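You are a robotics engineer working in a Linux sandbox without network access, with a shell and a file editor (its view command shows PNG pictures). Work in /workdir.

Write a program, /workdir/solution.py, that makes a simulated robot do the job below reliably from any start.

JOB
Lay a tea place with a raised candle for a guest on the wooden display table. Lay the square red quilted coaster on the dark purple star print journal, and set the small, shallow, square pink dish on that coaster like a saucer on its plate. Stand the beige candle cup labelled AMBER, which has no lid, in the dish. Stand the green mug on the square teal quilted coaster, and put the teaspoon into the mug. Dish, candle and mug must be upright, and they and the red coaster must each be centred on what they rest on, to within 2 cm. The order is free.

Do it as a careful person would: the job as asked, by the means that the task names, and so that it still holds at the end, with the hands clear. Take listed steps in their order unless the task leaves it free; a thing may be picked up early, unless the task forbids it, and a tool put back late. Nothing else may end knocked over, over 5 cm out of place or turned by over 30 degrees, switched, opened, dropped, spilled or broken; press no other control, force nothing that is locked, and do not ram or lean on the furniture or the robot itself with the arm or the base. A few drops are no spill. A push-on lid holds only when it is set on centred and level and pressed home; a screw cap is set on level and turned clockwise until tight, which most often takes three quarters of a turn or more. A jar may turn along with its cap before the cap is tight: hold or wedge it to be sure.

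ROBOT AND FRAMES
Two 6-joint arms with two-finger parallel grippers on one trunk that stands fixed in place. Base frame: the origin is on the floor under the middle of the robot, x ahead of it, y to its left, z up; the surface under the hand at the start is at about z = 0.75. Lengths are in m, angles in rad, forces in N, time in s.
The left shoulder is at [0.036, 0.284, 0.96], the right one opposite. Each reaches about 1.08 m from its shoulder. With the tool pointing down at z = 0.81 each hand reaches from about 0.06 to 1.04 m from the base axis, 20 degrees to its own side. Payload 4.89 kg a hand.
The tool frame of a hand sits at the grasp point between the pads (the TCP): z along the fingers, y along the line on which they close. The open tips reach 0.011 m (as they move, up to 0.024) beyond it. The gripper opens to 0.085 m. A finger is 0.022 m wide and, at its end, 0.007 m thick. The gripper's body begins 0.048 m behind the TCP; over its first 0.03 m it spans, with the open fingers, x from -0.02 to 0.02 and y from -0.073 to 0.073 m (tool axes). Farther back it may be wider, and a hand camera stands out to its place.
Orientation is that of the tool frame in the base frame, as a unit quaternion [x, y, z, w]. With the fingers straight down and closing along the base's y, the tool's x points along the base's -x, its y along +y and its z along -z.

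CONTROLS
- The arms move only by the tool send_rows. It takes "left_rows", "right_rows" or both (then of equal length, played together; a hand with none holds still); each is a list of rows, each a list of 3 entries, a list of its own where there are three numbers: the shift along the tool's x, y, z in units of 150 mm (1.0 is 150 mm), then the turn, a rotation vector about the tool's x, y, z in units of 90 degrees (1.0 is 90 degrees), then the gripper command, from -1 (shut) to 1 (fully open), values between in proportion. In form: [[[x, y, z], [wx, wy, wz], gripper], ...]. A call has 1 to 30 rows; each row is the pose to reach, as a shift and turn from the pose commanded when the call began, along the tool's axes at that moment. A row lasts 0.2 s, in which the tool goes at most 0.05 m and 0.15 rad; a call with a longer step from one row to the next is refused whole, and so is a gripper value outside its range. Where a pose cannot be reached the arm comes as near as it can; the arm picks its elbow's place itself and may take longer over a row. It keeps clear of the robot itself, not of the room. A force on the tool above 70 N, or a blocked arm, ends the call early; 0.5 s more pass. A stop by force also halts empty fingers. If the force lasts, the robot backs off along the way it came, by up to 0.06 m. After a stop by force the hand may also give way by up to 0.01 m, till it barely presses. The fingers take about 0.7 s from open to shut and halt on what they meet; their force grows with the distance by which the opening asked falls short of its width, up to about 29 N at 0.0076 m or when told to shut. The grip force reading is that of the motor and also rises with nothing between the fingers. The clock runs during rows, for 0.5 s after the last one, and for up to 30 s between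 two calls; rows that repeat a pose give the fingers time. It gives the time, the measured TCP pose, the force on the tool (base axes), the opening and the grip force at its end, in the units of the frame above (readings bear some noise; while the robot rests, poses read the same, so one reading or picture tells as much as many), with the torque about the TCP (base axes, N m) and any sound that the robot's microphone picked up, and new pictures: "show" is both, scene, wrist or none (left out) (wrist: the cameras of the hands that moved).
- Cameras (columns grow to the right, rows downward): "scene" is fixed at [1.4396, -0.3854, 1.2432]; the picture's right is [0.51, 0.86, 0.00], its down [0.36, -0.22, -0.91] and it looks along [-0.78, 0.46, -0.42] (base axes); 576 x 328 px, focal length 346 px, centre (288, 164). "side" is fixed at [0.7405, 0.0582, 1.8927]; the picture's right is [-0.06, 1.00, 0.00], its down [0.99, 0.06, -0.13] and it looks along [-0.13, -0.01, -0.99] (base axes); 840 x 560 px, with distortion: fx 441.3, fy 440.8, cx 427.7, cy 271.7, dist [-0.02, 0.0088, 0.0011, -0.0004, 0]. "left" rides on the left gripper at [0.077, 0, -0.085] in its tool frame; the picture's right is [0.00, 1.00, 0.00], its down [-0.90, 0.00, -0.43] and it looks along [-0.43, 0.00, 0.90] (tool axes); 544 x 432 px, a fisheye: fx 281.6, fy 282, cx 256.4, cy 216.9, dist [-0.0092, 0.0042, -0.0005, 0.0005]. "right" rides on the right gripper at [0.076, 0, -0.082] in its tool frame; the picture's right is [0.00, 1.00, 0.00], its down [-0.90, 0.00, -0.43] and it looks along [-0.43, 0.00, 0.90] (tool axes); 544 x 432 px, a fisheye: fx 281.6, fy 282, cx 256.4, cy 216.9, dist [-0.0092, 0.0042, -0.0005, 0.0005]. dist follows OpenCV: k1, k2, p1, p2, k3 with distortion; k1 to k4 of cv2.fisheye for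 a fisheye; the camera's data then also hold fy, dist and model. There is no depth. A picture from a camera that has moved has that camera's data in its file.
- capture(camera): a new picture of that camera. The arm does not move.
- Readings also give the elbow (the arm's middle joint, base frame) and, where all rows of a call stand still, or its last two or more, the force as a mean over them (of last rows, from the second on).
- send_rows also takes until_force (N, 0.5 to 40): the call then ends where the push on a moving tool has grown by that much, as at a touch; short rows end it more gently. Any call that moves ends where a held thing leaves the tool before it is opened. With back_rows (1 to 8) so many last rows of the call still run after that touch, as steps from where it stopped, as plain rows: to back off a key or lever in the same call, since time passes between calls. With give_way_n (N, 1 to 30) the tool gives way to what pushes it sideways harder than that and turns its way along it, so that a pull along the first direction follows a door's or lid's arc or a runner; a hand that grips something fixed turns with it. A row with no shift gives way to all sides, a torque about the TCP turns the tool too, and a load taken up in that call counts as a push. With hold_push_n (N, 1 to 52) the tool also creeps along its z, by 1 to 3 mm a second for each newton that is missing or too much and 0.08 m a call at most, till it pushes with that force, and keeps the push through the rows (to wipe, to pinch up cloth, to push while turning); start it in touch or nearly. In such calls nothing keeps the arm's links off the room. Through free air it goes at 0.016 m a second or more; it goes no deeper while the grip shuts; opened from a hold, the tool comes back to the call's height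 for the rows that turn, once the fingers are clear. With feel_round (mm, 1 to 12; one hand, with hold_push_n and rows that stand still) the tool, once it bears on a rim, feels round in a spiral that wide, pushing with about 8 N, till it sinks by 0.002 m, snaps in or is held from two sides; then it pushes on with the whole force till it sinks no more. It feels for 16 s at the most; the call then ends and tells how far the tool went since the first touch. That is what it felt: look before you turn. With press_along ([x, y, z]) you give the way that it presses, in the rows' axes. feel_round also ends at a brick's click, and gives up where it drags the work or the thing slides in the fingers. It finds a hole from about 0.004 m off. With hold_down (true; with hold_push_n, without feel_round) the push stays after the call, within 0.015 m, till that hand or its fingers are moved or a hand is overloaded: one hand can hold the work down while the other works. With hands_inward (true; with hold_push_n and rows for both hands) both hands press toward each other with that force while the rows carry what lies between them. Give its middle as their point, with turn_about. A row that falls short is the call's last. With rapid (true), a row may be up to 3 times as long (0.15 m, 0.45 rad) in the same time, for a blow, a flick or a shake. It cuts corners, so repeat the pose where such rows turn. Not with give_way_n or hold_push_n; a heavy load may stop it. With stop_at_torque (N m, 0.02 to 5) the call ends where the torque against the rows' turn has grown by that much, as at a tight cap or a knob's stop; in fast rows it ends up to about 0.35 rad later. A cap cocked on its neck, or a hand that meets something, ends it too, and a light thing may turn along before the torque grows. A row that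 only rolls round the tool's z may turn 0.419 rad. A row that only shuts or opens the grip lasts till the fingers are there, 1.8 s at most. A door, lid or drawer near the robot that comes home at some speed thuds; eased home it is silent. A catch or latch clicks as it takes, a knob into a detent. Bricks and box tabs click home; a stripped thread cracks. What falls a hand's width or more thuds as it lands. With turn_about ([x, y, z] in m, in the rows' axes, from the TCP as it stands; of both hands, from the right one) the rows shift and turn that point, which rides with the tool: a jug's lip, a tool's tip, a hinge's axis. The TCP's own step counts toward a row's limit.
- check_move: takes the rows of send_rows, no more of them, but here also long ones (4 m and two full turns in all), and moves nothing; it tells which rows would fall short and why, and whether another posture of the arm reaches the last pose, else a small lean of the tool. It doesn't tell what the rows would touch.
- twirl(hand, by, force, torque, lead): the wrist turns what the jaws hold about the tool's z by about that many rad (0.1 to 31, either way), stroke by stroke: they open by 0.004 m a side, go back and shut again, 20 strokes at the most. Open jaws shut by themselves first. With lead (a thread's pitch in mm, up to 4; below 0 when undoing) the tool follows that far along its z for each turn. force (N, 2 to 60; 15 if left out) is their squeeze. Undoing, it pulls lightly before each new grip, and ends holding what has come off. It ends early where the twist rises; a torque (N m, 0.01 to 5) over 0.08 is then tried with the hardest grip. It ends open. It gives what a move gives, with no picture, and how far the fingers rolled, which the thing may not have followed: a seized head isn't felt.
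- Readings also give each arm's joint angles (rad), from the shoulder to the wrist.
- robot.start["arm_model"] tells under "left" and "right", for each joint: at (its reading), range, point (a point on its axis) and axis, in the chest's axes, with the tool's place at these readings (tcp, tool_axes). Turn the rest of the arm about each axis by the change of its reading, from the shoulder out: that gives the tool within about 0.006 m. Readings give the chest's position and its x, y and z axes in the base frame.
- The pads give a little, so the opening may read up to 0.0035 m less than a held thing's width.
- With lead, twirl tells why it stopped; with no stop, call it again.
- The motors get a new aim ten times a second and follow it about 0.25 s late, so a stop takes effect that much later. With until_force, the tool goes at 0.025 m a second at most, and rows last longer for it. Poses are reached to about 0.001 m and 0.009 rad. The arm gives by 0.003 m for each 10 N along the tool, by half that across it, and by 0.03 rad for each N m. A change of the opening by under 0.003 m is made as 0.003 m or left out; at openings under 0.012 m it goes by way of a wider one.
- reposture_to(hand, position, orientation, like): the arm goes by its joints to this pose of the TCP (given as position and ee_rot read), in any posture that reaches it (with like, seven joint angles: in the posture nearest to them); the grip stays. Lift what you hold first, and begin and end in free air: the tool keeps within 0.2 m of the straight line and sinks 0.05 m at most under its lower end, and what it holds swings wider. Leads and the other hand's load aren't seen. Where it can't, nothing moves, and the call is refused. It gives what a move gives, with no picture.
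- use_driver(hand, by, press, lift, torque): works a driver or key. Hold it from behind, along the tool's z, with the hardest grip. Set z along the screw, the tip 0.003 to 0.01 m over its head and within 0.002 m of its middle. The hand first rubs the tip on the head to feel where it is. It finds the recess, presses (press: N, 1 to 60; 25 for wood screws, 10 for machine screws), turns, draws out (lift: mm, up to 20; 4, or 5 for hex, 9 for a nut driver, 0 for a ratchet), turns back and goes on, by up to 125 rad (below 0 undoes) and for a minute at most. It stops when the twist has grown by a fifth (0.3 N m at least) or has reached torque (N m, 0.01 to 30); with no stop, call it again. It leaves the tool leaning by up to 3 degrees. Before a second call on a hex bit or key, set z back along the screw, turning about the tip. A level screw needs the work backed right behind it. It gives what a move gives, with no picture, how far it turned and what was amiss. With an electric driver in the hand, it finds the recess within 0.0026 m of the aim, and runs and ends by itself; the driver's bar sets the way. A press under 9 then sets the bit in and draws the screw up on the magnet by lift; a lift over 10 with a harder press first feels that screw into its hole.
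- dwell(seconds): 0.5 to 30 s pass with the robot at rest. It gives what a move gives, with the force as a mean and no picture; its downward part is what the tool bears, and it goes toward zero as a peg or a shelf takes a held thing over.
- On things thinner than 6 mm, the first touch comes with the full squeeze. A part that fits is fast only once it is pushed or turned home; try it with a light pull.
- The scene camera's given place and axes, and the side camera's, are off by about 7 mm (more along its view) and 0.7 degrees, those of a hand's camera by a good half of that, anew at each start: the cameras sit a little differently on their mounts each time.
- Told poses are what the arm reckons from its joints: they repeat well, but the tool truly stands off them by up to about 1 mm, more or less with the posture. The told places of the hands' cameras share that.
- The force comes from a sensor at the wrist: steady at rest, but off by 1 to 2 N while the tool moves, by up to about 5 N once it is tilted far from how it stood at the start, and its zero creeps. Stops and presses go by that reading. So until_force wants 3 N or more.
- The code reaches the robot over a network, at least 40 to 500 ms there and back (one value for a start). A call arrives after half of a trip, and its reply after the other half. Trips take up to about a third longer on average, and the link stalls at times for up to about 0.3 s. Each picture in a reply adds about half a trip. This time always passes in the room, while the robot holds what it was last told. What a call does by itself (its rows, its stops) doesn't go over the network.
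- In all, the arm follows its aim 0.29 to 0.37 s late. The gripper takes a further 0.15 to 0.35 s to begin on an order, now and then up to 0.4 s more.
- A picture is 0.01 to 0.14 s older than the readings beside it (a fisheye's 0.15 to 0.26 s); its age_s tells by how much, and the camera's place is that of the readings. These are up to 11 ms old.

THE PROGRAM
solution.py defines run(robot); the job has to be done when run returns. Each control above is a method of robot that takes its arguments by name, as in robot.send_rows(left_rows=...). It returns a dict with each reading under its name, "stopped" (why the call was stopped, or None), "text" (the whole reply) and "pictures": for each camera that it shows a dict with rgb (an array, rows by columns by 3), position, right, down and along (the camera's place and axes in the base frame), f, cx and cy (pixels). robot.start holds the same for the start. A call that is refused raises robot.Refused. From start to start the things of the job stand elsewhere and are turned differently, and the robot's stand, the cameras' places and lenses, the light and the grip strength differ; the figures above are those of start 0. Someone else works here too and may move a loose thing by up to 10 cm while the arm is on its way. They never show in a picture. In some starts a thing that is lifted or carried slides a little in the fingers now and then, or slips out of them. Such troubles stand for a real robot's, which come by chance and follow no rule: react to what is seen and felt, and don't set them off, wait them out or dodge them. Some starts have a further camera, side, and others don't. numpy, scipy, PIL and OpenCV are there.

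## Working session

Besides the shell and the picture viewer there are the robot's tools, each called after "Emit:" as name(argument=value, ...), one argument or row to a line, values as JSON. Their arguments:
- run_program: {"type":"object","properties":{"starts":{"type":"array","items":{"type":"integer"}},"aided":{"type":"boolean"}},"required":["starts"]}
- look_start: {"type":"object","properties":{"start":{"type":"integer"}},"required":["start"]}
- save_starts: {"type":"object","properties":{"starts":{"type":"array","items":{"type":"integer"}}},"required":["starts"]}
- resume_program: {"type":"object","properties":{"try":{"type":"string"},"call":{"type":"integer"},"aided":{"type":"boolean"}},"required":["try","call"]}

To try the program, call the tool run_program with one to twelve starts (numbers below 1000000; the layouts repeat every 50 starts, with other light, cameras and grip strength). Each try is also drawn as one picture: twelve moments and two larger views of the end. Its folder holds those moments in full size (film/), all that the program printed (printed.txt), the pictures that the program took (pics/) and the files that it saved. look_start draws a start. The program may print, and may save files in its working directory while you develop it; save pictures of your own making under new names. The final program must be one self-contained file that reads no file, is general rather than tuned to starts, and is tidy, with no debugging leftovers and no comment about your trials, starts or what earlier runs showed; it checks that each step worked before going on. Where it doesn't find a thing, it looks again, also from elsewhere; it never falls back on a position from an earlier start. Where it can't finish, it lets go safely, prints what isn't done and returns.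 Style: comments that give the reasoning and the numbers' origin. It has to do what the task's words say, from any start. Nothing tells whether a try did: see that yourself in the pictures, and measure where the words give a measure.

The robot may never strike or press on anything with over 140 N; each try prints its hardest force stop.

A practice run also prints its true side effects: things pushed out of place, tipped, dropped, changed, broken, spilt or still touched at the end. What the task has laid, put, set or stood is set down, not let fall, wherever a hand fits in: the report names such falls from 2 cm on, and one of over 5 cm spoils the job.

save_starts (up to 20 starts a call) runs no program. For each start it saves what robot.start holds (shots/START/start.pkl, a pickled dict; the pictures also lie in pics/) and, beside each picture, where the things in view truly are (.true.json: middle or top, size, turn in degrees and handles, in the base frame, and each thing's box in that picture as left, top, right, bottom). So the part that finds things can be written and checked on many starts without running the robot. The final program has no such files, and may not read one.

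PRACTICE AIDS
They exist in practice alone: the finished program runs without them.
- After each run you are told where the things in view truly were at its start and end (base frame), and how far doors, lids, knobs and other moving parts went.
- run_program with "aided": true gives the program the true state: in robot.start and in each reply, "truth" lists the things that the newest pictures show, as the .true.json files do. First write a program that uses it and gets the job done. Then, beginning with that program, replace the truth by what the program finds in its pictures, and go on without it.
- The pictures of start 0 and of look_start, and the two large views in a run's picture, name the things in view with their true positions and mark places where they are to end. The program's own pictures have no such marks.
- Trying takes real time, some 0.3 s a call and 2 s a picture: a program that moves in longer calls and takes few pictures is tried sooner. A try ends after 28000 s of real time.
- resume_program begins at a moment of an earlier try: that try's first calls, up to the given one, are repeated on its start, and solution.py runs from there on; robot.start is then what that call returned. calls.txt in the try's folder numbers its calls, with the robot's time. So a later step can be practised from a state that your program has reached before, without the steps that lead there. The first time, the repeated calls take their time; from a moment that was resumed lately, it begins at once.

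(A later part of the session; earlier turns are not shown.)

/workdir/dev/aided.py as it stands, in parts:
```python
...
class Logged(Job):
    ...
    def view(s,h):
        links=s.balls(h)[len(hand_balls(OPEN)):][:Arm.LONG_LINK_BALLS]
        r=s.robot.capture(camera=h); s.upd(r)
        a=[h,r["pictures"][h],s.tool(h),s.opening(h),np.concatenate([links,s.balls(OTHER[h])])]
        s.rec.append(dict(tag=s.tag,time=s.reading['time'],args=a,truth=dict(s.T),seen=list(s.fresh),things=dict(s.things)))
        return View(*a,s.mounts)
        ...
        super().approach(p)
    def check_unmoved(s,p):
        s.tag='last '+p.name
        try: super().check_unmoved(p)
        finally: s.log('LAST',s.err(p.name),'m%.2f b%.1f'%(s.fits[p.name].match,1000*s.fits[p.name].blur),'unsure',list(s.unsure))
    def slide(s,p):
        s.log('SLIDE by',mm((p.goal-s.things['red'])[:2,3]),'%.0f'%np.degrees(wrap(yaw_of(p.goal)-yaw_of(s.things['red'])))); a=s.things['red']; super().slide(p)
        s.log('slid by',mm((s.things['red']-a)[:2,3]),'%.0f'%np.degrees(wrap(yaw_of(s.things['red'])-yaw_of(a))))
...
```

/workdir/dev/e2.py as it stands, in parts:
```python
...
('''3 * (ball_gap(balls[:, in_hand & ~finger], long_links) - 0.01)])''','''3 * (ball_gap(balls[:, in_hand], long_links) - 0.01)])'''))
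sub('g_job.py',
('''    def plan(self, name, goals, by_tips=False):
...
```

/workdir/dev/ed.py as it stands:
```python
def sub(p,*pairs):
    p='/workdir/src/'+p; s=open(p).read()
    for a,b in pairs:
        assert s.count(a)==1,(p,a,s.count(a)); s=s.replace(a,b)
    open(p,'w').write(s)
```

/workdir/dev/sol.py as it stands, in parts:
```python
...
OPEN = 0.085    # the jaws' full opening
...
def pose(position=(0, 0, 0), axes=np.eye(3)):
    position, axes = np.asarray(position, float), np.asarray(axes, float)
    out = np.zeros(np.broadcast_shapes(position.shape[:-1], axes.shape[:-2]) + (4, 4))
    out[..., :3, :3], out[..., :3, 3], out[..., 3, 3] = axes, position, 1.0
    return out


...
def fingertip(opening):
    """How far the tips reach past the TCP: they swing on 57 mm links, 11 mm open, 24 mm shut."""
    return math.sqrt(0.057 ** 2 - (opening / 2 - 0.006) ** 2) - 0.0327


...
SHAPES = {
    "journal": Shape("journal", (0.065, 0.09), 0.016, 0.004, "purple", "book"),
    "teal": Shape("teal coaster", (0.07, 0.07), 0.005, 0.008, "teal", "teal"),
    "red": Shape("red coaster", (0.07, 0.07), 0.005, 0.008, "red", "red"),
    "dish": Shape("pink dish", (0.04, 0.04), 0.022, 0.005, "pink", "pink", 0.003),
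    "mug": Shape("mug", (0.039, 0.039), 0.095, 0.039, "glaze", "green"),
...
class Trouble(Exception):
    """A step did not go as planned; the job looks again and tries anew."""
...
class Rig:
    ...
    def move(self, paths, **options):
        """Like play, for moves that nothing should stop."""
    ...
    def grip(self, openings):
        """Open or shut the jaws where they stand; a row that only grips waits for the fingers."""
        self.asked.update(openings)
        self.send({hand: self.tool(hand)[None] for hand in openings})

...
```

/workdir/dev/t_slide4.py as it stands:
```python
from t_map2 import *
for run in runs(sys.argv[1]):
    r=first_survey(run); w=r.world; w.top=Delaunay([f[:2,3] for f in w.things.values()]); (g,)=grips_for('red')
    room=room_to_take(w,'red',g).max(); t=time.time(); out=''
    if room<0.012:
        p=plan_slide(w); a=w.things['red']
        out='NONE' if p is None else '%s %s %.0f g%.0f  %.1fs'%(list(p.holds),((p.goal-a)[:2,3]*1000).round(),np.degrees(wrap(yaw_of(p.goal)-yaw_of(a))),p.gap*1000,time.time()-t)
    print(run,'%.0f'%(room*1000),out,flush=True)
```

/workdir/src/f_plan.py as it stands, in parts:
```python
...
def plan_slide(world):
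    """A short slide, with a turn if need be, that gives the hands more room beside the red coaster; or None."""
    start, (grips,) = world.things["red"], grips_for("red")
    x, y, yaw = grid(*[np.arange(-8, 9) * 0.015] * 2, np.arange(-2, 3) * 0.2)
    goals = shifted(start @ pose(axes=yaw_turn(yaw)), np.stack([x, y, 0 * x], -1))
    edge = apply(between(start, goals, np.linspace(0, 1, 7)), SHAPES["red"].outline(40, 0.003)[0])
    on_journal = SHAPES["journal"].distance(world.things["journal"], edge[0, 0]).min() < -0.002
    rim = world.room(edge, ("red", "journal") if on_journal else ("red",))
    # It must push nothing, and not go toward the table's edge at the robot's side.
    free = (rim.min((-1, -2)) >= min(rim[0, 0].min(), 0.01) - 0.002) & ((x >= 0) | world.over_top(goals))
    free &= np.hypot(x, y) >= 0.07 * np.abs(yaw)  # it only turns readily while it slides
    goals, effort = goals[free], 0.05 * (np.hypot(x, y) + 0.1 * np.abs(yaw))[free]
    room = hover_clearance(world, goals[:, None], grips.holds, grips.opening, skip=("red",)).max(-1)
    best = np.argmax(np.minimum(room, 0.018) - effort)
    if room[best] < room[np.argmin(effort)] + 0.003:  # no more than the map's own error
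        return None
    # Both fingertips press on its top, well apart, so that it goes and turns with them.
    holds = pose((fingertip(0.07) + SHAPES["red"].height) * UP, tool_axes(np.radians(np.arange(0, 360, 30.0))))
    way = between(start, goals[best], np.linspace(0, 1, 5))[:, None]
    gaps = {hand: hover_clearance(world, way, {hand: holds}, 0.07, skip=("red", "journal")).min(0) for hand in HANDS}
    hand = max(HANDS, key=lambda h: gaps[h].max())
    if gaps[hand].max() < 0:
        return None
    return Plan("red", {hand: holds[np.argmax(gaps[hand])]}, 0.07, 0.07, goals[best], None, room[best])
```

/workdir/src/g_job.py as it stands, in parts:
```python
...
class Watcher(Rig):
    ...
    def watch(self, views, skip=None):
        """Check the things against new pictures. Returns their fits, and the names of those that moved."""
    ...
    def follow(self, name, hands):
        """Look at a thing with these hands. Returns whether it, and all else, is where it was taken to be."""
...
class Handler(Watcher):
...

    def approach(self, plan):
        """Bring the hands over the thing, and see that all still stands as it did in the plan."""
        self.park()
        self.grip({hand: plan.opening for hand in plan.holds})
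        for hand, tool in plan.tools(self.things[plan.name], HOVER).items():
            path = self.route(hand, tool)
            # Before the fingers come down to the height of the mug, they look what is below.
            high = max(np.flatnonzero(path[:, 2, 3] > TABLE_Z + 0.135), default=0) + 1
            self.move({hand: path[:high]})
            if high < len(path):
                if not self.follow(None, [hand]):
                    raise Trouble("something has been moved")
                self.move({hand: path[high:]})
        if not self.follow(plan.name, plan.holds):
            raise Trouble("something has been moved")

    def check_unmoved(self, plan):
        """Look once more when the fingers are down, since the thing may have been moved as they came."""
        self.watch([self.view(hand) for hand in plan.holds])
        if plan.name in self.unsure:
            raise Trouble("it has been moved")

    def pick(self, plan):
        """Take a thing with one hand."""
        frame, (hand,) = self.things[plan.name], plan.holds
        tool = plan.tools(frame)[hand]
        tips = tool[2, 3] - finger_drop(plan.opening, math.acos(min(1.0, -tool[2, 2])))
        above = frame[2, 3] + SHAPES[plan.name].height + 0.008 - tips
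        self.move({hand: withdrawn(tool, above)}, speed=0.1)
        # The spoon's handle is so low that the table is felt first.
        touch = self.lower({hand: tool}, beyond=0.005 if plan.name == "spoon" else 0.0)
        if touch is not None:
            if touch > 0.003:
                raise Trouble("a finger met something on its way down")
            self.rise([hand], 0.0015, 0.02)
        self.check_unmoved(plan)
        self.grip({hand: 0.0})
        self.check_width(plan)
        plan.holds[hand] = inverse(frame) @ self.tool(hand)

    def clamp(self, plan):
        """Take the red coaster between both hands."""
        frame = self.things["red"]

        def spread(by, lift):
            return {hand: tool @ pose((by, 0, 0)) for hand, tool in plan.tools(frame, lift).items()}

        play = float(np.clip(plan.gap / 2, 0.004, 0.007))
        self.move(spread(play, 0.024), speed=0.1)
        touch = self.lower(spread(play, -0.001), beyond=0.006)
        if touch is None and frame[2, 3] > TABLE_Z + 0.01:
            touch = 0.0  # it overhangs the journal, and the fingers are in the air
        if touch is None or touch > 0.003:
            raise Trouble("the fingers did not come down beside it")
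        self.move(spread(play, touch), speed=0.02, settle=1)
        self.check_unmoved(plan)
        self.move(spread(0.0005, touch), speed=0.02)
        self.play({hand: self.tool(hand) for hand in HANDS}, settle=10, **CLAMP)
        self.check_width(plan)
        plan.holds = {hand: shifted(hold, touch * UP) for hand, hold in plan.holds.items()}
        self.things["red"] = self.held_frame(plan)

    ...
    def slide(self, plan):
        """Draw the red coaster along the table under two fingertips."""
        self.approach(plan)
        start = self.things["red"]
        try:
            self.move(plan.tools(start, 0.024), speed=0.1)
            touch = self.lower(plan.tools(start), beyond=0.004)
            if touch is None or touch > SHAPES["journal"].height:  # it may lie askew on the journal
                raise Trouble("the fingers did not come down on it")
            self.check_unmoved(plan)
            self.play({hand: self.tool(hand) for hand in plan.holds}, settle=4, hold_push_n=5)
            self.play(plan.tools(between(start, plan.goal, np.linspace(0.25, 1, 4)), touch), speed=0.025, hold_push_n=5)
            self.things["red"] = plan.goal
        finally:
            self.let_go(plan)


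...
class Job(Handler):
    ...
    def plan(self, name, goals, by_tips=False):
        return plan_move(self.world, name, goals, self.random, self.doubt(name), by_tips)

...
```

View /workdir/view/a.png

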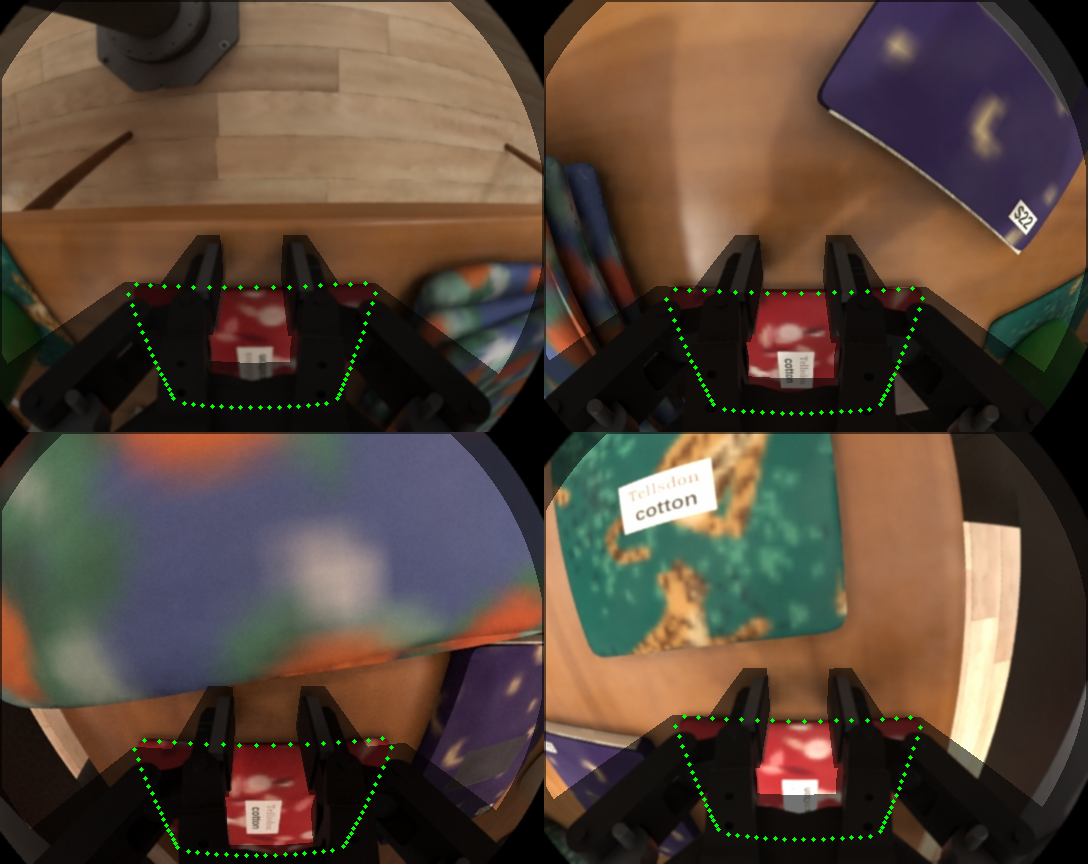

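```bash
cd /workdir/dev; cat > e1.py <<'E'
from ed import sub
sub('f_plan.py',
("0.05 * (np.hypot(x, y) + 0.1 * np.abs(yaw))[free]","0.05 * (np.hypot(x, y) + 0.15 * np.abs(yaw))[free]"),
("holds = pose((fingertip(0.07) + SHAPES","holds = pose((fingertip(OPEN) + SHAPES"),
("{hand: holds}, 0.07, skip","{hand: holds}, OPEN, skip"),
("]}, 0.07, 0.07, goals[best]","]}, OPEN, OPEN, goals[best]"))
sub('g_job.py',
('''    def check_unmoved(self, plan):
        """Look once more when the fingers are down, since the thing may have been moved as they came."""
        self.watch([self.view(hand) for hand in plan.holds])
        if plan.name in self.unsure:
            raise Trouble("it has been moved")

''',''),
("""        self.check_unmoved(plan)
        self.grip({hand: 0.0})
""","""        if plan.name in self.watch([self.view(hand)])[1]:
            raise Trouble("it is no longer where the fingers expect it")
        self.grip({hand: 0.0})
"""),
("""        self.move(spread(play, touch), speed=0.02, settle=1)
        self.check_unmoved(plan)
""","""        self.move(spread(play, touch), speed=0.02, settle=1)
"""),
("""            self.check_unmoved(plan)
""","""            self.check_unmoved("red", plan.holds)
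"""),
("""                if not self.follow(None, [hand]):
                    raise Trouble("something has been moved")
""","""                self.check_unmoved(None, [hand])
"""),
("""        if not self.follow(plan.name, plan.holds):
            raise Trouble("something has been moved")
""","""        self.check_unmoved(plan.name, plan.holds)
"""),
('''    def approach(self, plan):
''','''    def check_unmoved(self, name, hands):
        if not self.follow(name, hands):
            raise Trouble("something has been moved")

    def approach(self, plan):
'''),
('''        """Draw the red coaster along the table under two fingertips."""''','''        """Draw the red coaster along the table under two fingertips; in a turn it may lag behind them."""'''))
E
python3 e1.py && python3 build.py
python3 - <<'E'
s=open('/workdir/dev/aided.py').read()
a=s.index("    def check_unmoved(s,p):"); b=s.index("    def slide(s,p):")
s=s[:a]+s[b:]
open('/workdir/dev/aided.py','w').write(s)
E
cp stub_aided.py ../solution.py; OMP_NUM_THREADS=1 timeout 570 python3 t_slide4.py '030_* 027_* 026_*'; python3 brief.py 034 12,3,26,36 | cut -c1-2600
```

```text
026_start10 16 
026_start13 20 
026_start14 24 
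026_start16 24 
026_start17 17 
026_start18 24 
026_start20 23 
026_start8 12 ['right'] [30. 15.] 0 g20  0.3s
027_start21 24 
027_start24 24 
027_start25 17 
027_start26 -53 ['right'] [ 15. -15.] -11 g17  0.3s
027_start28 17 
027_start29 13 
027_start30 11 ['left'] [ 0. 15.] -11 g24  0.3s
027_start31 -10 ['right'] [  0. -30.] -23 g24  0.3s
027_start32 20 
030_start19 -27 ['right'] [  0. -30.] 23 g24  0.3s
030_start26 -53 ['right'] [ 15. -15.] -11 g17  0.3s
030_start27 24 
030_start34 24 
030_start35 24 
030_start36 -38 ['right'] [ 45. -15.] 0 g19  0.4s
030_start37 24 
030_start38 -4 ['left'] [  0. -30.] -23 g24  0.3s
030_start39 24 
== 034_start3
92 SURVEY unsure ['candle', 'dish'] | 139 SLIDE by [0.0 15.0] 0 | 139 PLAN red on None left g17 t0 w70 | 161 LAST red[1.1 0.3] yaw-1 m0.91 b0.3 unsure [] | 170 MOVED red [-0.8 -6.2] m0.88 now red[0.9 0.5] yaw-1 | 170 follow red[0.9 0.5] yaw-1 m0.88 b0.4 NOT OK | 170 slid by [-0.8 8.8] 0 | 170 PLAN red on journal left+right g10 t0 w162 | 200 lower [4.8] | 204 MOVED red [-2.6 41.4] m0.78 now red[1.0 0.6] | 204 follow red[1.0 0.6] m0.78 b0.5 NOT OK | 204 TROUBLE red coaster: the fingers did not come down beside it | 219 PLAN mug on teal left g28 t0 w78 | 242 lower None | 242 LAST mug[0.7 0.0] m0.68 b0.2 unsure [] | 277 follow mug[2.8 0.9] yaw2 m0.74 b0.2 | 277 PLAN spoon on mug right g32 t28 w6 | 300 LAST spoon[-1.0 -0.8] yaw-1 m0.58 b0.5 unsure [] | 336 follow spoon[-9.0 -39.1 -61.0] yaw151 tilt64 m0.83 b1.0 | 351 SLIDE by [0.0 -30.0] -11 | 351 PLAN red on None left g16 t0 w70 | 372 LAST red[1.7 1.5] m0.85 b0.2 unsure [] | 380 slid by [-0.7 -29.7] -11 | 380 PLAN red on journal left+right g16 t0 w162 | 412 LAST red[0.1 0.6] m0.40 b20.0 unsure [] | 456 PLAN dish on red right g30 t15 w80 | 487 lower None | 487 LAST dish[1.2 -1.6] m0.90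 b0.2 unsure [] | 522 PLAN candle on dish left g32 t48f w68 | 547 lower None | 547 LAST candle[2.1 1.5] m0.60 b0.1 unsure [] | 598 support dish[2.5 -2.0] m0.59 b0.6 | 604 lower [17.7] | 604 seat candle[0.6 2.9 -0.7] sl-2 | 610 lower [17.9] | 639 END left [] failures {'red': 1, 'mug': 0, 'dish': 0, 'candle': 0, 'spoon': 0}
== 034_start12
98 SURVEY unsure ['candle'] | 136 INSPECT candle[-1.9 -3.0] views 2 | 136 PLAN red on journal left+right g24 t0 w162 | 168 lower [5.3] | 172 MOVED red [18.6 24.3] m0.90 now red[0.1 -1.7] yaw1 | 172 follow red[0.1 -1.7] yaw1 m0.90 b0.5 NOT OK | 172 TROUBLE red coaster: the fingers did not come down beside it | 188 PLAN mug on teal left g28 t0 w78 | 213 lower None | 213 LAST mug[0.9 -0.8] yaw-3 m0.64 b0.2 unsure [] | 235 support teal[-0.5 -1.2] m0.52 b0.4 | 248 PLAN spoon on mug left g25 t10f w6 | 276 LAST spoon[-0.7 -0.2] yaw1 m0.84 b0.4 unsure [] | 311 follow spoon[-3.8 -1.7 -68.9] yaw-2 tilt63 m0.00 binf | 328 PLAN red on journal left+right g16 t0 w162 | 360 LAST red[0.1 -1.6] m0.36 b20.0 unsure [] | 405 support journal[0.8 -1.7] m0.52 b0.6 | 418 PLAN dish on red right g35 t0 w80 | 450 lower None | 450 LAST dish[0.3 -1.4] m0.92 b0.1 unsure [] | 488 PLAN candle on None left g4 t61 w66 | 506 follow candle[-1.8 -3.6] m0.76 b0.5 | 514 lower None | 514 LAST candle[-1.8 -3.6] m0.36 b0.3 unsure [] | 535 follow candle[-1.5 -3.7] m0.74 b0.5 | 535 PLAN candle on dish left g24 t40 w68 | 561 lower None | 561 LAST candle[-0.5 -2.5] m0.55 b0.5 unsure [] | 618 END left [] failures {'red': 1, 'mug': 0, 'dish': 0, 'candle': 0, 'spoon': 0}
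== 034_start26
78 SURVEY unsure ['dish'] | 110 SLIDE by [15.0 -15.0] -11 | 110 PLAN red on None right g18 t0 w70 | 133 LAST red[0.2 -0.1] m0.64 b0.2 unsure [] | 141 slid by [13.9 -13.6] -10 | 141 PLAN red on journal left+right g16 t0 w162 | 172 LAST red[0.1 -0.6] m0.18 b20.0 unsure [] | 194 support journal[0.3 0.8] m0.47 b0.4 | 204 PLAN mug on teal right g28 t0 w78 | 231 lower None | 231 LAST mug[-1.1 0.2] yaw3 m0.72 b0.2 unsure [] | 255 PLAN dish on red right g30 t15 w4 | 276 lower None | 276 LAST dish[-0.8 -0.7] m0.78 b0.2 unsure [] | 316 PLAN candle on dish right g41 t0 w68 | 339 lower None | 339 LAST candle[-1.5 0.0] m0.76 b0.1 unsure [] | 380 PLAN spoon on mug right g32 t28f w6 | 400 LAST spoon[-1.1 0.2] m0.80 b0.4 unsure [] | 404 STOP stopped in row 6 (right hand): the held thing left the tool; the commanded pose is now the measured one | 404 ASIDE | 404 WIDTH [0.0] | 408 TROUBLE teaspoon: stopped in row 6 (right hand): the held thing left the tool | 419 PLAN spoon on mug right g32 t28f w6 | 438 LAST spoon[-1.3 -1.0 -1.0] tilt5 m0.79 b0.4 unsure [] | 465 lower None | 469 follow spoon[0.8 -5.9 -68.5] yaw1 tilt63 m0.00 binf | 489 END left [] failures {'red': 0, 'mug': 0, 'dish': 0, 'candle': 0, 'spoon': 1}
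== 034_start36
80 SURVEY unsure ['dish'] | 115 SLIDE by [30.0 -15.0] -23 | 115 PLAN red on None right g19 t0 w70 | 138 LAST red[-0.4 1.3] m0.88 b0.3 unsure [] | 147 follow red[-3.3 2.6] yaw4 m0.76 b0.4 | 147 slid by [29.3 -15.9] -21 | 147 PLAN red on journal left+right g18 t0 w162 | 170 MOVED red [-2.2 2.1] m0.90 now red[-1.2 0.5] | 170 follow red[-1.2 0.5] m0.90 b0.4 NOT OK | 170 TROUBLE red coaster: something has been moved | 184 PLAN mug on teal right g25 t0 w78 | 204 lower None | 204 LAST mug[0.6 0.7] m0.71 b0.2 unsure [] | 228 PLAN spoon on mug left g19 t10f w6 | 252 LAST spoon[-0.6 1.2] yaw1 m0.89 b0.4 unsure [] | 284 follow spoon[-0.6 -3.6 -68.1] tilt63 m0.00 binf | 293 SLIDE by [45.0] 11 | 293 PLAN red on None left g18 t0 w70 | 311 LAST red[0.0 0.5] m0.85 b0.3 unsure [] | 319 slid by [44.4 0.1] 11 | 319 PLAN red on journal left+right g18 t0 w162 | 345 LAST red[-0.4 0.6] m0.22 b20.0 unsure [] | 377 PLAN dish on red left g22 t15f w4 | 403 lower None | 403 LAST dish[-0.1 1.3] m1.00 b0.1 unsure [] | 436 PLAN candle on dish left g36 t30 w68 | 456 lower None | 456 LAST candle[0.4 0.8] m0.69 b0.2 unsure [] | 505 END left [] failures {'red': 1, 'mug': 0, 'dish': 0, 'candle': 0, 'spoon': 0}
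```

```bash
cd /workdir; ls runs/034_start3 | head -20; df -h /workdir | tail -1; du -sh runs; free -m
```

```text
calls.txt
film
film.png
log.txt
pics
printed.txt
rec.pkl
rec_000.pkl
rec_060.pkl
rec_120.pkl
solution.py
/dev/vda        252G  6.7G   75G   9% /
5.0G	runs
               total        used        free      shared  buff/cache   available
Mem:            3984         353        3379          13         488        3630
Swap:              0           0           0
```

Emit:
run_program(
  starts=[50,51,52,54,55,56,57,69,88],
  aided=true,
)

```text
start 50: the program ran to its end; ended at 547 s after 256 calls; force stops 0; side effects: none; picture: runs/036_start50/film.png
truly, at the start (base frame, m): quilted blossom print coaster middle [0.502, 0.221, 0.752], turned 6.0 degrees; cloth-bound star print journal middle [0.692, 0.174, 0.758], turned 2.0 degrees; pin dish middle [1.032, -0.053, 0.761], turned -14.0 degrees; scented candle middle [1.055, 0.152, 0.794], turned 128.0 degrees; mug middle [0.602, -0.038, 0.797], turned -90.0 degrees; quilted tiger print coaster middle [0.428, -0.022, 0.752], turned -3.0 degrees; teaspoon middle [0.536, -0.203, 0.757], turned -86.0 degrees; folded orange grove print pyjama shorts middle [0.516, 0.449, 0.802], turned -92.0 degrees; folded orange grove print pyjama shorts middle [0.511, 0.446, 0.781], turned -90.0 degrees; folded orange grove print pyjama shorts middle [0.506, 0.449, 0.76], turned -92.0 degrees; thank-you card middle [0.69, -0.25, 0.75], turned -88.0 degrees; ticket roll middle [0.7, -0.1, 0.778], turned -90.0 degrees; thank-you card middle [0.69, -0.36, 0.75], turned -92.0 degrees; quilted tiger print clutch middle [0.841, 0.511, 1.034], turned -93.0 degrees
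truly, at the end (base frame, m): quilted blossom print coaster middle [0.692, 0.175, 0.768], turned 2.0 degrees; cloth-bound star print journal middle [0.692, 0.174, 0.758], turned 2.0 degrees; pin dish middle [0.692, 0.174, 0.782], turned -88.0 degrees; scented candle middle [0.691, 0.175, 0.819], turned 161.0 degrees; mug middle [0.425, -0.032, 0.802], turned -108.0 degrees; quilted tiger print coaster middle [0.428, -0.022, 0.752], turned -3.0 degrees; teaspoon middle [0.436, 0.002, 0.823], turned -110.0 degrees; folded orange grove print pyjama shorts middle [0.516, 0.449, 0.802], turned -92.0 degrees; folded orange grove print pyjama shorts middle [0.511, 0.446, 0.781], turned -90.0 degrees; folded orange grove print pyjama shorts middle [0.506, 0.449, 0.76], turned -92.0 degrees
truly, parts that move: ticket printer print key slides from 0 (shut) to 2 (open) mm: -0 at the start, -0 to -0 on the way, -0 at the end; ticket printer lid turns from 0 (shut) to 105 (open) degrees: -0 at the start, -0 to -0 on the way, -0 at the end; ticket printer power dial turns from 0 (shut) to 90 (open) degrees: 0 at the start, 0 to 0 on the way, 0 at the end; embossing press lever turns from 0 (shut) to 58 (open) degrees: -0 at the start, -0 to -0 on the way, -0 at the end; embossing press ram slides from 0 (shut) to 27 (open) mm: -0 at the start, -0 to -0 on the way, -0 at the end
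left [] t 546

start 51: the program ran to its end; ended at 438 s after 225 calls; force stops 0; side effects: none; picture: runs/036_start51/film.png
truly, at the start (base frame, m): quilted blossom print coaster middle [0.513, 0.193, 0.752], turned -142.0 degrees; cloth-bound star print journal middle [0.72, 0.19, 0.758], turned -90.0 degrees; pin dish middle [0.861, -0.034, 0.761], turned -23.0 degrees; scented candle middle [0.902, 0.141, 0.794], turned -107.0 degrees; mug middle [0.645, -0.04, 0.797], turned -90.0 degrees; quilted tiger print coaster middle [0.52, 0.0, 0.752], turned -90.0 degrees; teaspoon middle [0.611, -0.267, 0.757], turned 93.0 degrees; folded orange grove print pyjama shorts middle [0.566, 0.449, 0.802], turned -92.0 degrees; folded orange grove print pyjama shorts middle [0.561, 0.446, 0.781], turned -90.0 degrees; quilted tiger print clutch middle [0.891, 0.511, 1.034], turned -93.0 degrees; folded orange grove print pyjama shorts middle [0.556, 0.449, 0.76], turned -92.0 degrees
truly, at the end (base frame, m): quilted blossom print coaster middle [0.718, 0.189, 0.768], turned -90.0 degrees; cloth-bound star print journal middle [0.72, 0.19, 0.758], turned -90.0 degrees; pin dish middle [0.717, 0.189, 0.782], turned 1.0 degrees; scented candle middle [0.717, 0.189, 0.819], turned -151.0 degrees; mug middle [0.53, 0.067, 0.802], turned -76.0 degrees; quilted tiger print coaster middle [0.529, 0.076, 0.752], turned -91.0 degrees; teaspoon middle [0.53, 0.068, 0.823], turned 103.0 degrees; folded orange grove print pyjama shorts middle [0.566, 0.449, 0.802], turned -92.0 degrees; folded orange grove print pyjama shorts middle [0.561, 0.446, 0.781], turned -90.0 degrees; folded orange grove print pyjama shorts middle [0.556, 0.449, 0.76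], turned -92.0 degrees
truly, parts that move: ticket printer print key slides from 0 (shut) to 2 (open) mm: -0 at the start, -0 to -0 on the way, -0 at the end; ticket printer lid turns from 0 (shut) to 105 (open) degrees: -0 at the start, -0 to -0 on the way, -0 at the end; ticket printer power dial turns from 0 (shut) to 90 (open) degrees: 0 at the start, 0 to 0 on the way, 0 at the end
left [] t 437

start 52: the program ran to its end; ended at 488 s after 233 calls; force stops 0; side effects: none; picture: runs/036_start52/film.png
truly, at the start (base frame, m): quilted blossom print coaster middle [0.5, 0.19, 0.752], turned -90.0 degrees; cloth-bound star print journal middle [0.743, 0.169, 0.758], turned 149.0 degrees; pin dish middle [0.968, -0.044, 0.761], turned -165.0 degrees; scented candle middle [1.03, 0.096, 0.794], turned -132.0 degrees; mug middle [0.657, -0.137, 0.797], turned -90.0 degrees; quilted tiger print coaster middle [0.479, 0.002, 0.752], turned -165.0 degrees; teaspoon middle [0.497, -0.295, 0.757], turned -122.0 degrees; thank-you card middle [0.74, -0.25, 0.75], turned -88.0 degrees; thank-you card middle [0.74, -0.36, 0.75], turned -92.0 degrees; ticket roll middle [0.75, -0.1, 0.778], turned -90.0 degrees; folded orange grove print pyjama shorts middle [0.566, 0.449, 0.802], turned -92.0 degrees; security tag pin middle [0.865, -0.342, 0.765], turned -90.0 degrees; folded orange grove print pyjama shorts middle [0.561, 0.446, 0.781], turned -90.0 degrees; embossing press lever middle [1.006, -0.41, 1.013], turned to -0.0 degrees (shut 0.0, open 58.0); gift tag middle [0.71, -0.51, 0.75], turned -90.0 degrees; security tag middle [0.865, -0.35, 0.76], turned -90.0 degrees
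truly, at the end (base frame, m): quilted blossom print coaster middle [0.742, 0.168, 0.768], turned -121.0 degrees; cloth-bound star print journal middle [0.743, 0.169, 0.758], turned 149.0 degrees; pin dish middle [0.743, 0.17, 0.782], turned -121.0 degrees; scented candle middle [0.743, 0.17, 0.819], turned -87.0 degrees; mug middle [0.481, -0.008, 0.802], turned -78.0 degrees; quilted tiger print coaster middle [0.479, 0.002, 0.752], turned -165.0 degrees; teaspoon middle [0.472, 0.026, 0.823], turned -74.0 degrees; folded orange grove print pyjama shorts middle [0.566, 0.449, 0.802], turned -92.0 degrees; folded orange grove print pyjama shorts middle [0.561, 0.446, 0.781], turned -90.0 degrees; folded orange grove print pyjama shorts middle [0.556, 0.449, 0.76], turned -92.0 degrees
truly, parts that move: embossing press lever turns from 0 (shut) to 58 (open) degrees: -0 at the start, -0 to -0 on the way, -0 at the end; ticket printer print key slides from 0 (shut) to 2 (open) mm: -0 at the start, -0 to -0 on the way, -0 at the end; ticket printer lid turns from 0 (shut) to 105 (open) degrees: -0 at the start, -0 to -0 on the way, -0 at the end; ticket printer power dial turns from 0 (shut) to 90 (open) degrees: 0 at the start, 0 to 0 on the way, 0 at the end
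candle: something has been moved
left [] t 487

start 54: the program ran to its end; ended at 420 s after 219 calls; force stops 0; side effects: none; picture: runs/036_start54/film.png
truly, at the start (base frame, m): quilted blossom print coaster middle [0.413, 0.14, 0.752], turned -118.0 degrees; cloth-bound star print journal middle [0.624, 0.128, 0.758], turned 82.0 degrees; pin dish middle [0.955, -0.021, 0.761], turned -108.0 degrees; scented candle middle [0.84, 0.067, 0.794], turned 108.0 degrees; mug middle [0.679, -0.049, 0.797], turned -90.0 degrees; quilted tiger print coaster middle [0.439, -0.115, 0.752], turned 145.0 degrees; teaspoon middle [0.362, -0.272, 0.757], turned -154.0 degrees; folded orange grove print pyjama shorts middle [0.466, 0.399, 0.802], turned -92.0 degrees; quilted tiger print clutch middle [0.791, 0.461, 1.034], turned -93.0 degrees; folded orange grove print pyjama shorts middle [0.461, 0.396, 0.781], turned -90.0 degrees; folded orange grove print pyjama shorts middle [0.456, 0.399, 0.76], turned -92.0 degrees; ticket roll middle [0.65, -0.15, 0.778], turned -90.0 degrees; star print scrunchie middle [0.694, 0.498, 0.765], turned -90.0 degrees; quilted tiger print tote bag middle [0.876, 0.468, 1.053], turned -93.0 degrees; thank-you card middle [0.64, -0.3, 0.75], turned -88.0 degrees
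truly, at the end (base frame, m): quilted blossom print coaster middle [0.624, 0.129, 0.768], turned -113.0 degrees; cloth-bound star print journal middle [0.624, 0.128, 0.758], turned 82.0 degrees; pin dish middle [0.625, 0.129, 0.782], turned -113.0 degrees; scented candle middle [0.624, 0.128, 0.819], turned 100.0 degrees; mug middle [0.447, -0.118, 0.802], turned -23.0 degrees; quilted tiger print coaster middle [0.439, -0.115, 0.752], turned 145.0 degrees; teaspoon middle [0.447, -0.118, 0.823], turned 160.0 degrees; folded orange grove print pyjama shorts middle [0.466, 0.399, 0.802], turned -92.0 degrees; folded orange grove print pyjama shorts middle [0.461, 0.396, 0.781], turned -90.0 degrees; folded orange grove print pyjama shorts middle [0.456, 0.399, 0.76], turned -92.0 degrees; folded orange grove print pyjama top middle [0.524, 0.711, 0.829], turned -92.0 degrees; quilted tiger print clutch middle [0.791, 0.461, 1.034], turned -93.0 degrees; folded orange grove print pyjama top middle [0.519, 0.714, 0.806], turned -94.0 degrees
truly, parts that move: ticket printer print key slides from 0 (shut) to 2 (open) mm: -0 at the start, -0 to -0 on the way, -0 at the end; ticket printer lid turns from 0 (shut) to 105 (open) degrees: -0 at the start, -0 to -0 on the way, -0 at the end; ticket printer power dial turns from 0 (shut) to 90 (open) degrees: 0 at the start, 0 to 0 on the way, 0 at the end; embossing press ram slides from 0 (shut) to 27 (open) mm: -0 at the start, -0 to -0 on the way, -0 at the end
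left [] t 419

start 55: the program ran to its end; ended at 542 s after 270 calls; force stops 0; side effects: none; picture: runs/036_start55/film.png
truly, at the start (base frame, m): quilted blossom print coaster middle [0.343, 0.191, 0.752], turned -25.0 degrees; cloth-bound star print journal middle [0.56, 0.166, 0.758], turned -167.0 degrees; pin dish middle [0.774, -0.018, 0.761], turned -115.0 degrees; scented candle middle [0.947, 0.097, 0.794], turned 67.0 degrees; mug middle [0.58, -0.018, 0.797], turned -90.0 degrees; quilted tiger print coaster middle [0.37, 0.0, 0.752], turned -90.0 degrees; teaspoon middle [0.427, -0.211, 0.757], turned -105.0 degrees; quilted tiger print clutch middle [0.741, 0.511, 1.034], turned -93.0 degrees; folded orange grove print pyjama shorts middle [0.416, 0.449, 0.802], turned -92.0 degrees; folded orange grove print pyjama shorts middle [0.411, 0.446, 0.781], turned -90.0 degrees; ticket roll middle [0.6, -0.1, 0.778], turned -90.0 degrees; thank-you card middle [0.59, -0.25, 0.75], turned -88.0 degrees; folded orange grove print pyjama shorts middle [0.406, 0.449, 0.76], turned -92.0 degrees; embossing press lever middle [0.856, -0.41, 1.013], turned to -0.0 degrees (shut 0.0, open 58.0); thank-you card middle [0.59, -0.36, 0.75], turned -92.0 degrees; security tag pin middle [0.715, -0.342, 0.765], turned -90.0 degrees
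truly, at the end (base frame, m): quilted blossom print coaster middle [0.559, 0.165, 0.768], turned 13.0 degrees; cloth-bound star print journal middle [0.56, 0.166, 0.758], turned -167.0 degrees; pin dish middle [0.559, 0.165, 0.782], turned -77.0 degrees; scented candle middle [0.557, 0.166, 0.819], turned 35.0 degrees; mug middle [0.37, -0.011, 0.802], turned -91.0 degrees; quilted tiger print coaster middle [0.37, 0.0, 0.752], turned -90.0 degrees; teaspoon middle [0.369, 0.024, 0.823], turned -89.0 degrees; folded orange grove print pyjama shorts middle [0.416, 0.449, 0.802], turned -92.0 degrees; folded orange grove print pyjama shorts middle [0.411, 0.446, 0.781], turned -90.0 degrees; folded orange grove print pyjama shorts middle [0.406, 0.449, 0.76], turned -92.0 degrees; quilted tiger print clutch middle [0.741, 0.511, 1.034], turned -93.0 degrees; gift tag middle [0.56, -0.51, 0.75], turned -90.0 degrees; folded orange grove print pyjama top middle [0.474, 0.761, 0.829], turned -92.0 degrees; thank-you card middle [0.59, -0.36, 0.75], turned -92.0 degrees
truly, parts that move: embossing press lever turns from 0 (shut) to 58 (open) degrees: -0 at the start, -0 to -0 on the way, -0 at the end; ticket printer print key slides from 0 (shut) to 2 (open) mm: -0 at the start, -0 to -0 on the way, -0 at the end; ticket printer lid turns from 0 (shut) to 105 (open) degrees: -0 at the start, -0 to -0 on the way, -0 at the end; ticket printer power dial turns from 0 (shut) to 90 (open) degrees: 0 at the start, 0 to 0 on the way, 0 at the end
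candle: there is no room to handle it
candle: there is no room to handle it
left [] t 542

start 56: the program ran to its end; ended at 455 s after 221 calls; force stops 0; side effects: none; picture: runs/036_start56/film.png
truly, at the start (base frame, m): quilted blossom print coaster middle [0.472, 0.187, 0.752], turned 8.0 degrees; cloth-bound star print journal middle [0.701, 0.188, 0.758], turned -124.0 degrees; pin dish middle [0.884, -0.047, 0.761], turned -61.0 degrees; scented candle middle [0.946, 0.148, 0.794], turned -17.0 degrees; mug middle [0.73, -0.018, 0.797], turned -90.0 degrees; quilted tiger print coaster middle [0.519, -0.031, 0.752], turned -87.0 degrees; teaspoon middle [0.499, -0.234, 0.757], turned -104.0 degrees; folded orange grove print pyjama shorts middle [0.566, 0.449, 0.802], turned -92.0 degrees; folded orange grove print pyjama shorts middle [0.561, 0.446, 0.781], turned -90.0 degrees; folded orange grove print pyjama shorts middle [0.556, 0.449, 0.76], turned -92.0 degrees; ticket roll middle [0.75, -0.1, 0.778], turned -90.0 degrees; thank-you card middle [0.74, -0.25, 0.75], turned -88.0 degrees; thank-you card middle [0.74, -0.36, 0.75], turned -92.0 degrees
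truly, at the end (base frame, m): quilted blossom print coaster middle [0.7, 0.189, 0.768], turned -34.0 degrees; cloth-bound star print journal middle [0.701, 0.188, 0.758], turned -124.0 degrees; pin dish middle [0.701, 0.19, 0.782], turned -34.0 degrees; scented candle middle [0.701, 0.19, 0.819], turned 25.0 degrees; mug middle [0.511, -0.037, 0.802], turned -147.0 degrees; quilted tiger print coaster middle [0.519, -0.031, 0.752], turned -87.0 degrees; teaspoon middle [0.541, -0.017, 0.823], turned -148.0 degrees; folded orange grove print pyjama shorts middle [0.566, 0.449, 0.802], turned -92.0 degrees; folded orange grove print pyjama shorts middle [0.561, 0.446, 0.781], turned -90.0 degrees; folded orange grove print pyjama shorts middle [0.556, 0.449, 0.76], turned -92.0 degrees
truly, parts that move: ticket printer print key slides from 0 (shut) to 2 (open) mm: -0 at the start, -0 to -0 on the way, -0 at the end; ticket printer lid turns from 0 (shut) to 105 (open) degrees: -0 at the start, -0 to -0 on the way, -0 at the end; ticket printer power dial turns from 0 (shut) to 90 (open) degrees: 0 at the start, 0 to 0 on the way, 0 at the end
left [] t 454

start 57: the program ran to its end; ended at 447 s after 230 calls; force stops 0; side effects: none; picture: runs/036_start57/film.png
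truly, at the start (base frame, m): quilted blossom print coaster middle [0.427, 0.275, 0.752], turned 90.0 degrees; cloth-bound star print journal middle [0.721, 0.209, 0.758], turned 176.0 degrees; pin dish middle [0.924, 0.058, 0.761], turned -19.0 degrees; scented candle middle [0.991, 0.223, 0.794], turned -26.0 degrees; mug middle [0.61, -0.031, 0.797], turned -90.0 degrees; quilted tiger print coaster middle [0.447, 0.027, 0.752], turned -42.0 degrees; teaspoon middle [0.511, -0.177, 0.757], turned 179.0 degrees; folded orange grove print pyjama shorts middle [0.516, 0.499, 0.802], turned -92.0 degrees; quilted tiger print clutch middle [0.841, 0.561, 1.034], turned -93.0 degrees; folded orange grove print pyjama shorts middle [0.511, 0.496, 0.781], turned -90.0 degrees; thank-you card middle [0.69, -0.2, 0.75], turned -88.0 degrees; ticket roll middle [0.7, -0.05, 0.778], turned -90.0 degrees; folded orange grove print pyjama shorts middle [0.506, 0.499, 0.76], turned -92.0 degrees; thank-you card middle [0.69, -0.31, 0.75], turned -92.0 degrees; security tag pin middle [0.815, -0.292, 0.765], turned -90.0 degrees; star print scrunchie middle [0.744, 0.598, 0.765], turned -90.0 degrees
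truly, at the end (base frame, m): quilted blossom print coaster middle [0.719, 0.209, 0.768], turned 26.0 degrees; cloth-bound star print journal middle [0.721, 0.209, 0.758], turned 176.0 degrees; pin dish middle [0.718, 0.209, 0.782], turned -64.0 degrees; scented candle middle [0.717, 0.208, 0.819], turned 0.0 degrees; mug middle [0.448, 0.017, 0.802], turned -88.0 degrees; quilted tiger print coaster middle [0.447, 0.027, 0.752], turned -42.0 degrees; teaspoon middle [0.448, 0.018, 0.823], turned 92.0 degrees; folded orange grove print pyjama shorts middle [0.516, 0.499, 0.802], turned -92.0 degrees; folded orange grove print pyjama shorts middle [0.511, 0.496, 0.781], turned -90.0 degrees; folded orange grove print pyjama shorts middle [0.506, 0.499, 0.76], turned -92.0 degrees
truly, parts that move: ticket printer print key slides from 0 (shut) to 2 (open) mm: -0 at the start, -0 to -0 on the way, -0 at the end; ticket printer lid turns from 0 (shut) to 105 (open) degrees: -0 at the start, -0 to -0 on the way, -0 at the end; ticket printer power dial turns from 0 (shut) to 90 (open) degrees: 0 at the start, 0 to 0 on the way, 0 at the end
left [] t 446

start 69: the program ran to its end; ended at 552 s after 247 calls; force stops 0; side effects: none; picture: runs/036_start69/film.png
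truly, at the start (base frame, m): quilted blossom print coaster middle [0.315, 0.254, 0.752], turned -68.0 degrees; cloth-bound star print journal middle [0.52, 0.24, 0.758], turned -90.0 degrees; pin dish middle [0.854, 0.01, 0.761], turned 77.0 degrees; scented candle middle [0.89, 0.154, 0.794], turned 178.0 degrees; mug middle [0.585, 0.061, 0.797], turned -90.0 degrees; quilted tiger print coaster middle [0.326, 0.033, 0.752], turned 72.0 degrees; teaspoon middle [0.364, -0.242, 0.757], turned -85.0 degrees; embossing press lever middle [0.806, -0.36, 1.013], turned to -0.0 degrees (shut 0.0, open 58.0); thank-you card middle [0.54, -0.2, 0.75], turned -88.0 degrees; security tag pin middle [0.665, -0.292, 0.765], turned -90.0 degrees; quilted tiger print clutch middle [0.691, 0.561, 1.034], turned -93.0 degrees; ticket printer print key middle [0.816, -0.168, 0.842], slid to -0.0 (shut 0.0, open 0.002); ticket roll middle [0.55, -0.05, 0.778], turned -90.0 degrees; security tag middle [0.665, -0.3, 0.76], turned -90.0 degrees; thank-you card middle [0.54, -0.31, 0.75], turned -92.0 degrees; security tag pin middle [0.664, -0.372, 0.765], turned -84.0 degrees
truly, at the end (base frame, m): quilted blossom print coaster middle [0.519, 0.24, 0.768], turned -45.0 degrees; cloth-bound star print journal middle [0.52, 0.24, 0.758], turned -90.0 degrees; pin dish middle [0.52, 0.241, 0.782], turned 135.0 degrees; scented candle middle [0.517, 0.243, 0.819], turned 148.0 degrees; mug middle [0.32, 0.024, 0.802], turned -123.0 degrees; quilted tiger print coaster middle [0.326, 0.033, 0.752], turned 72.0 degrees; teaspoon middle [0.32, 0.026, 0.823], turned 57.0 degrees; folded orange grove print pyjama shorts middle [0.366, 0.499, 0.802], turned -92.0 degrees; folded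 orange grove print pyjama shorts middle [0.361, 0.496, 0.781], turned -90.0 degrees; quilted tiger print clutch middle [0.691, 0.561, 1.034], turned -93.0 degrees; folded orange grove print pyjama shorts middle [0.356, 0.499, 0.76], turned -92.0 degrees; gift tag middle [0.51, -0.46, 0.75], turned -90.0 degrees; wrapped lemon print soap bar middle [0.53, -0.59, 0.765], turned -86.0 degrees; thank-you card middle [0.54, -0.31, 0.75], turned -92.0 degrees; gift tag middle [0.59, -0.46, 0.75], turned -87.0 degrees
truly, parts that move: embossing press lever turns from 0 (shut) to 58 (open) degrees: -0 at the start, -0 to -0 on the way, -0 at the end; ticket printer print key slides from 0 (shut) to 2 (open) mm: -0 at the start, -0 to -0 on the way, -0 at the end; ticket printer lid turns from 0 (shut) to 105 (open) degrees: -0 at the start, -0 to -0 on the way, -0 at the end; ticket printer power dial turns from 0 (shut) to 90 (open) degrees: 0 at the start, 0 to 0 on the way, 0 at the end; embossing press ram slides from 0 (shut) to 27 (open) mm: -0 at the start, -0 to -0 on the way, -0 at the end
left [] t 551

start 88: the program ran to its end; ended at 591 s after 295 calls; force stops 0; side effects: none; picture: runs/036_start88/film.png
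truly, at the start (base frame, m): quilted blossom print coaster middle [0.416, 0.211, 0.752], turned 107.0 degrees; cloth-bound star print journal middle [0.656, 0.156, 0.758], turned 9.0 degrees; pin dish middle [0.844, -0.014, 0.761], turned -43.0 degrees; scented candle middle [0.901, 0.142, 0.794], turned -48.0 degrees; mug middle [0.511, -0.22, 0.797], turned -90.0 degrees; quilted tiger print coaster middle [0.47, 0.008, 0.752], turned -5.0 degrees; teaspoon middle [0.427, -0.368, 0.757], turned 148.0 degrees; embossing press lever middle [0.906, -0.41, 1.013], turned to -0.0 degrees (shut 0.0, open 58.0); security tag pin middle [0.765, -0.342, 0.765], turned -90.0 degrees; thank-you card middle [0.64, -0.36, 0.75], turned -92.0 degrees; security tag middle [0.765, -0.35, 0.76], turned -90.0 degrees; thank-you card middle [0.64, -0.25, 0.75], turned -88.0 degrees; security tag pin middle [0.764, -0.422, 0.765], turned -84.0 degrees; brass tag tray middle [0.765, -0.39, 0.759], turned -90.0 degrees; security tag middle [0.765, -0.43, 0.76], turned -84.0 degrees; ticket printer print key middle [0.916, -0.218, 0.842], slid to -0.0 (shut 0.0, open 0.002)
truly, at the end (base frame, m): quilted blossom print coaster middle [0.655, 0.157, 0.768], turned 69.0 degrees; cloth-bound star print journal middle [0.656, 0.156, 0.758], turned 9.0 degrees; pin dish middle [0.656, 0.157, 0.782], turned -21.0 degrees; scented candle middle [0.654, 0.155, 0.819], turned -24.0 degrees; mug middle [0.472, -0.002, 0.802], turned -82.0 degrees; quilted tiger print coaster middle [0.47, 0.008, 0.752], turned -5.0 degrees; teaspoon middle [0.473, 0.0, 0.823], turned 97.0 degrees; folded orange grove print pyjama shorts middle [0.466, 0.449, 0.802], turned -92.0 degrees; folded orange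 grove print pyjama shorts middle [0.461, 0.446, 0.781], turned -90.0 degrees; folded orange grove print pyjama shorts middle [0.456, 0.449, 0.76], turned -92.0 degrees; quilted tiger print clutch middle [0.791, 0.511, 1.034], turned -93.0 degrees
truly, parts that move: embossing press lever turns from 0 (shut) to 58 (open) degrees: -0 at the start, -0 to -0 on the way, -0 at the end; ticket printer print key slides from 0 (shut) to 2 (open) mm: -0 at the start, -0 to -0 on the way, -0 at the end; ticket printer lid turns from 0 (shut) to 105 (open) degrees: -0 at the start, -0 to -0 on the way, -0 at the end; ticket printer power dial turns from 0 (shut) to 90 (open) degrees: 0 at the start, 0 to 0 on the way, 0 at the end
mug: stopped in row 5 (right hand): the held thing left the tool
teaspoon: something has been moved
teaspoon: it is not in the fingers
teaspoon: stopped in row 6 (right hand): the held thing left the tool
left [] t 590
```

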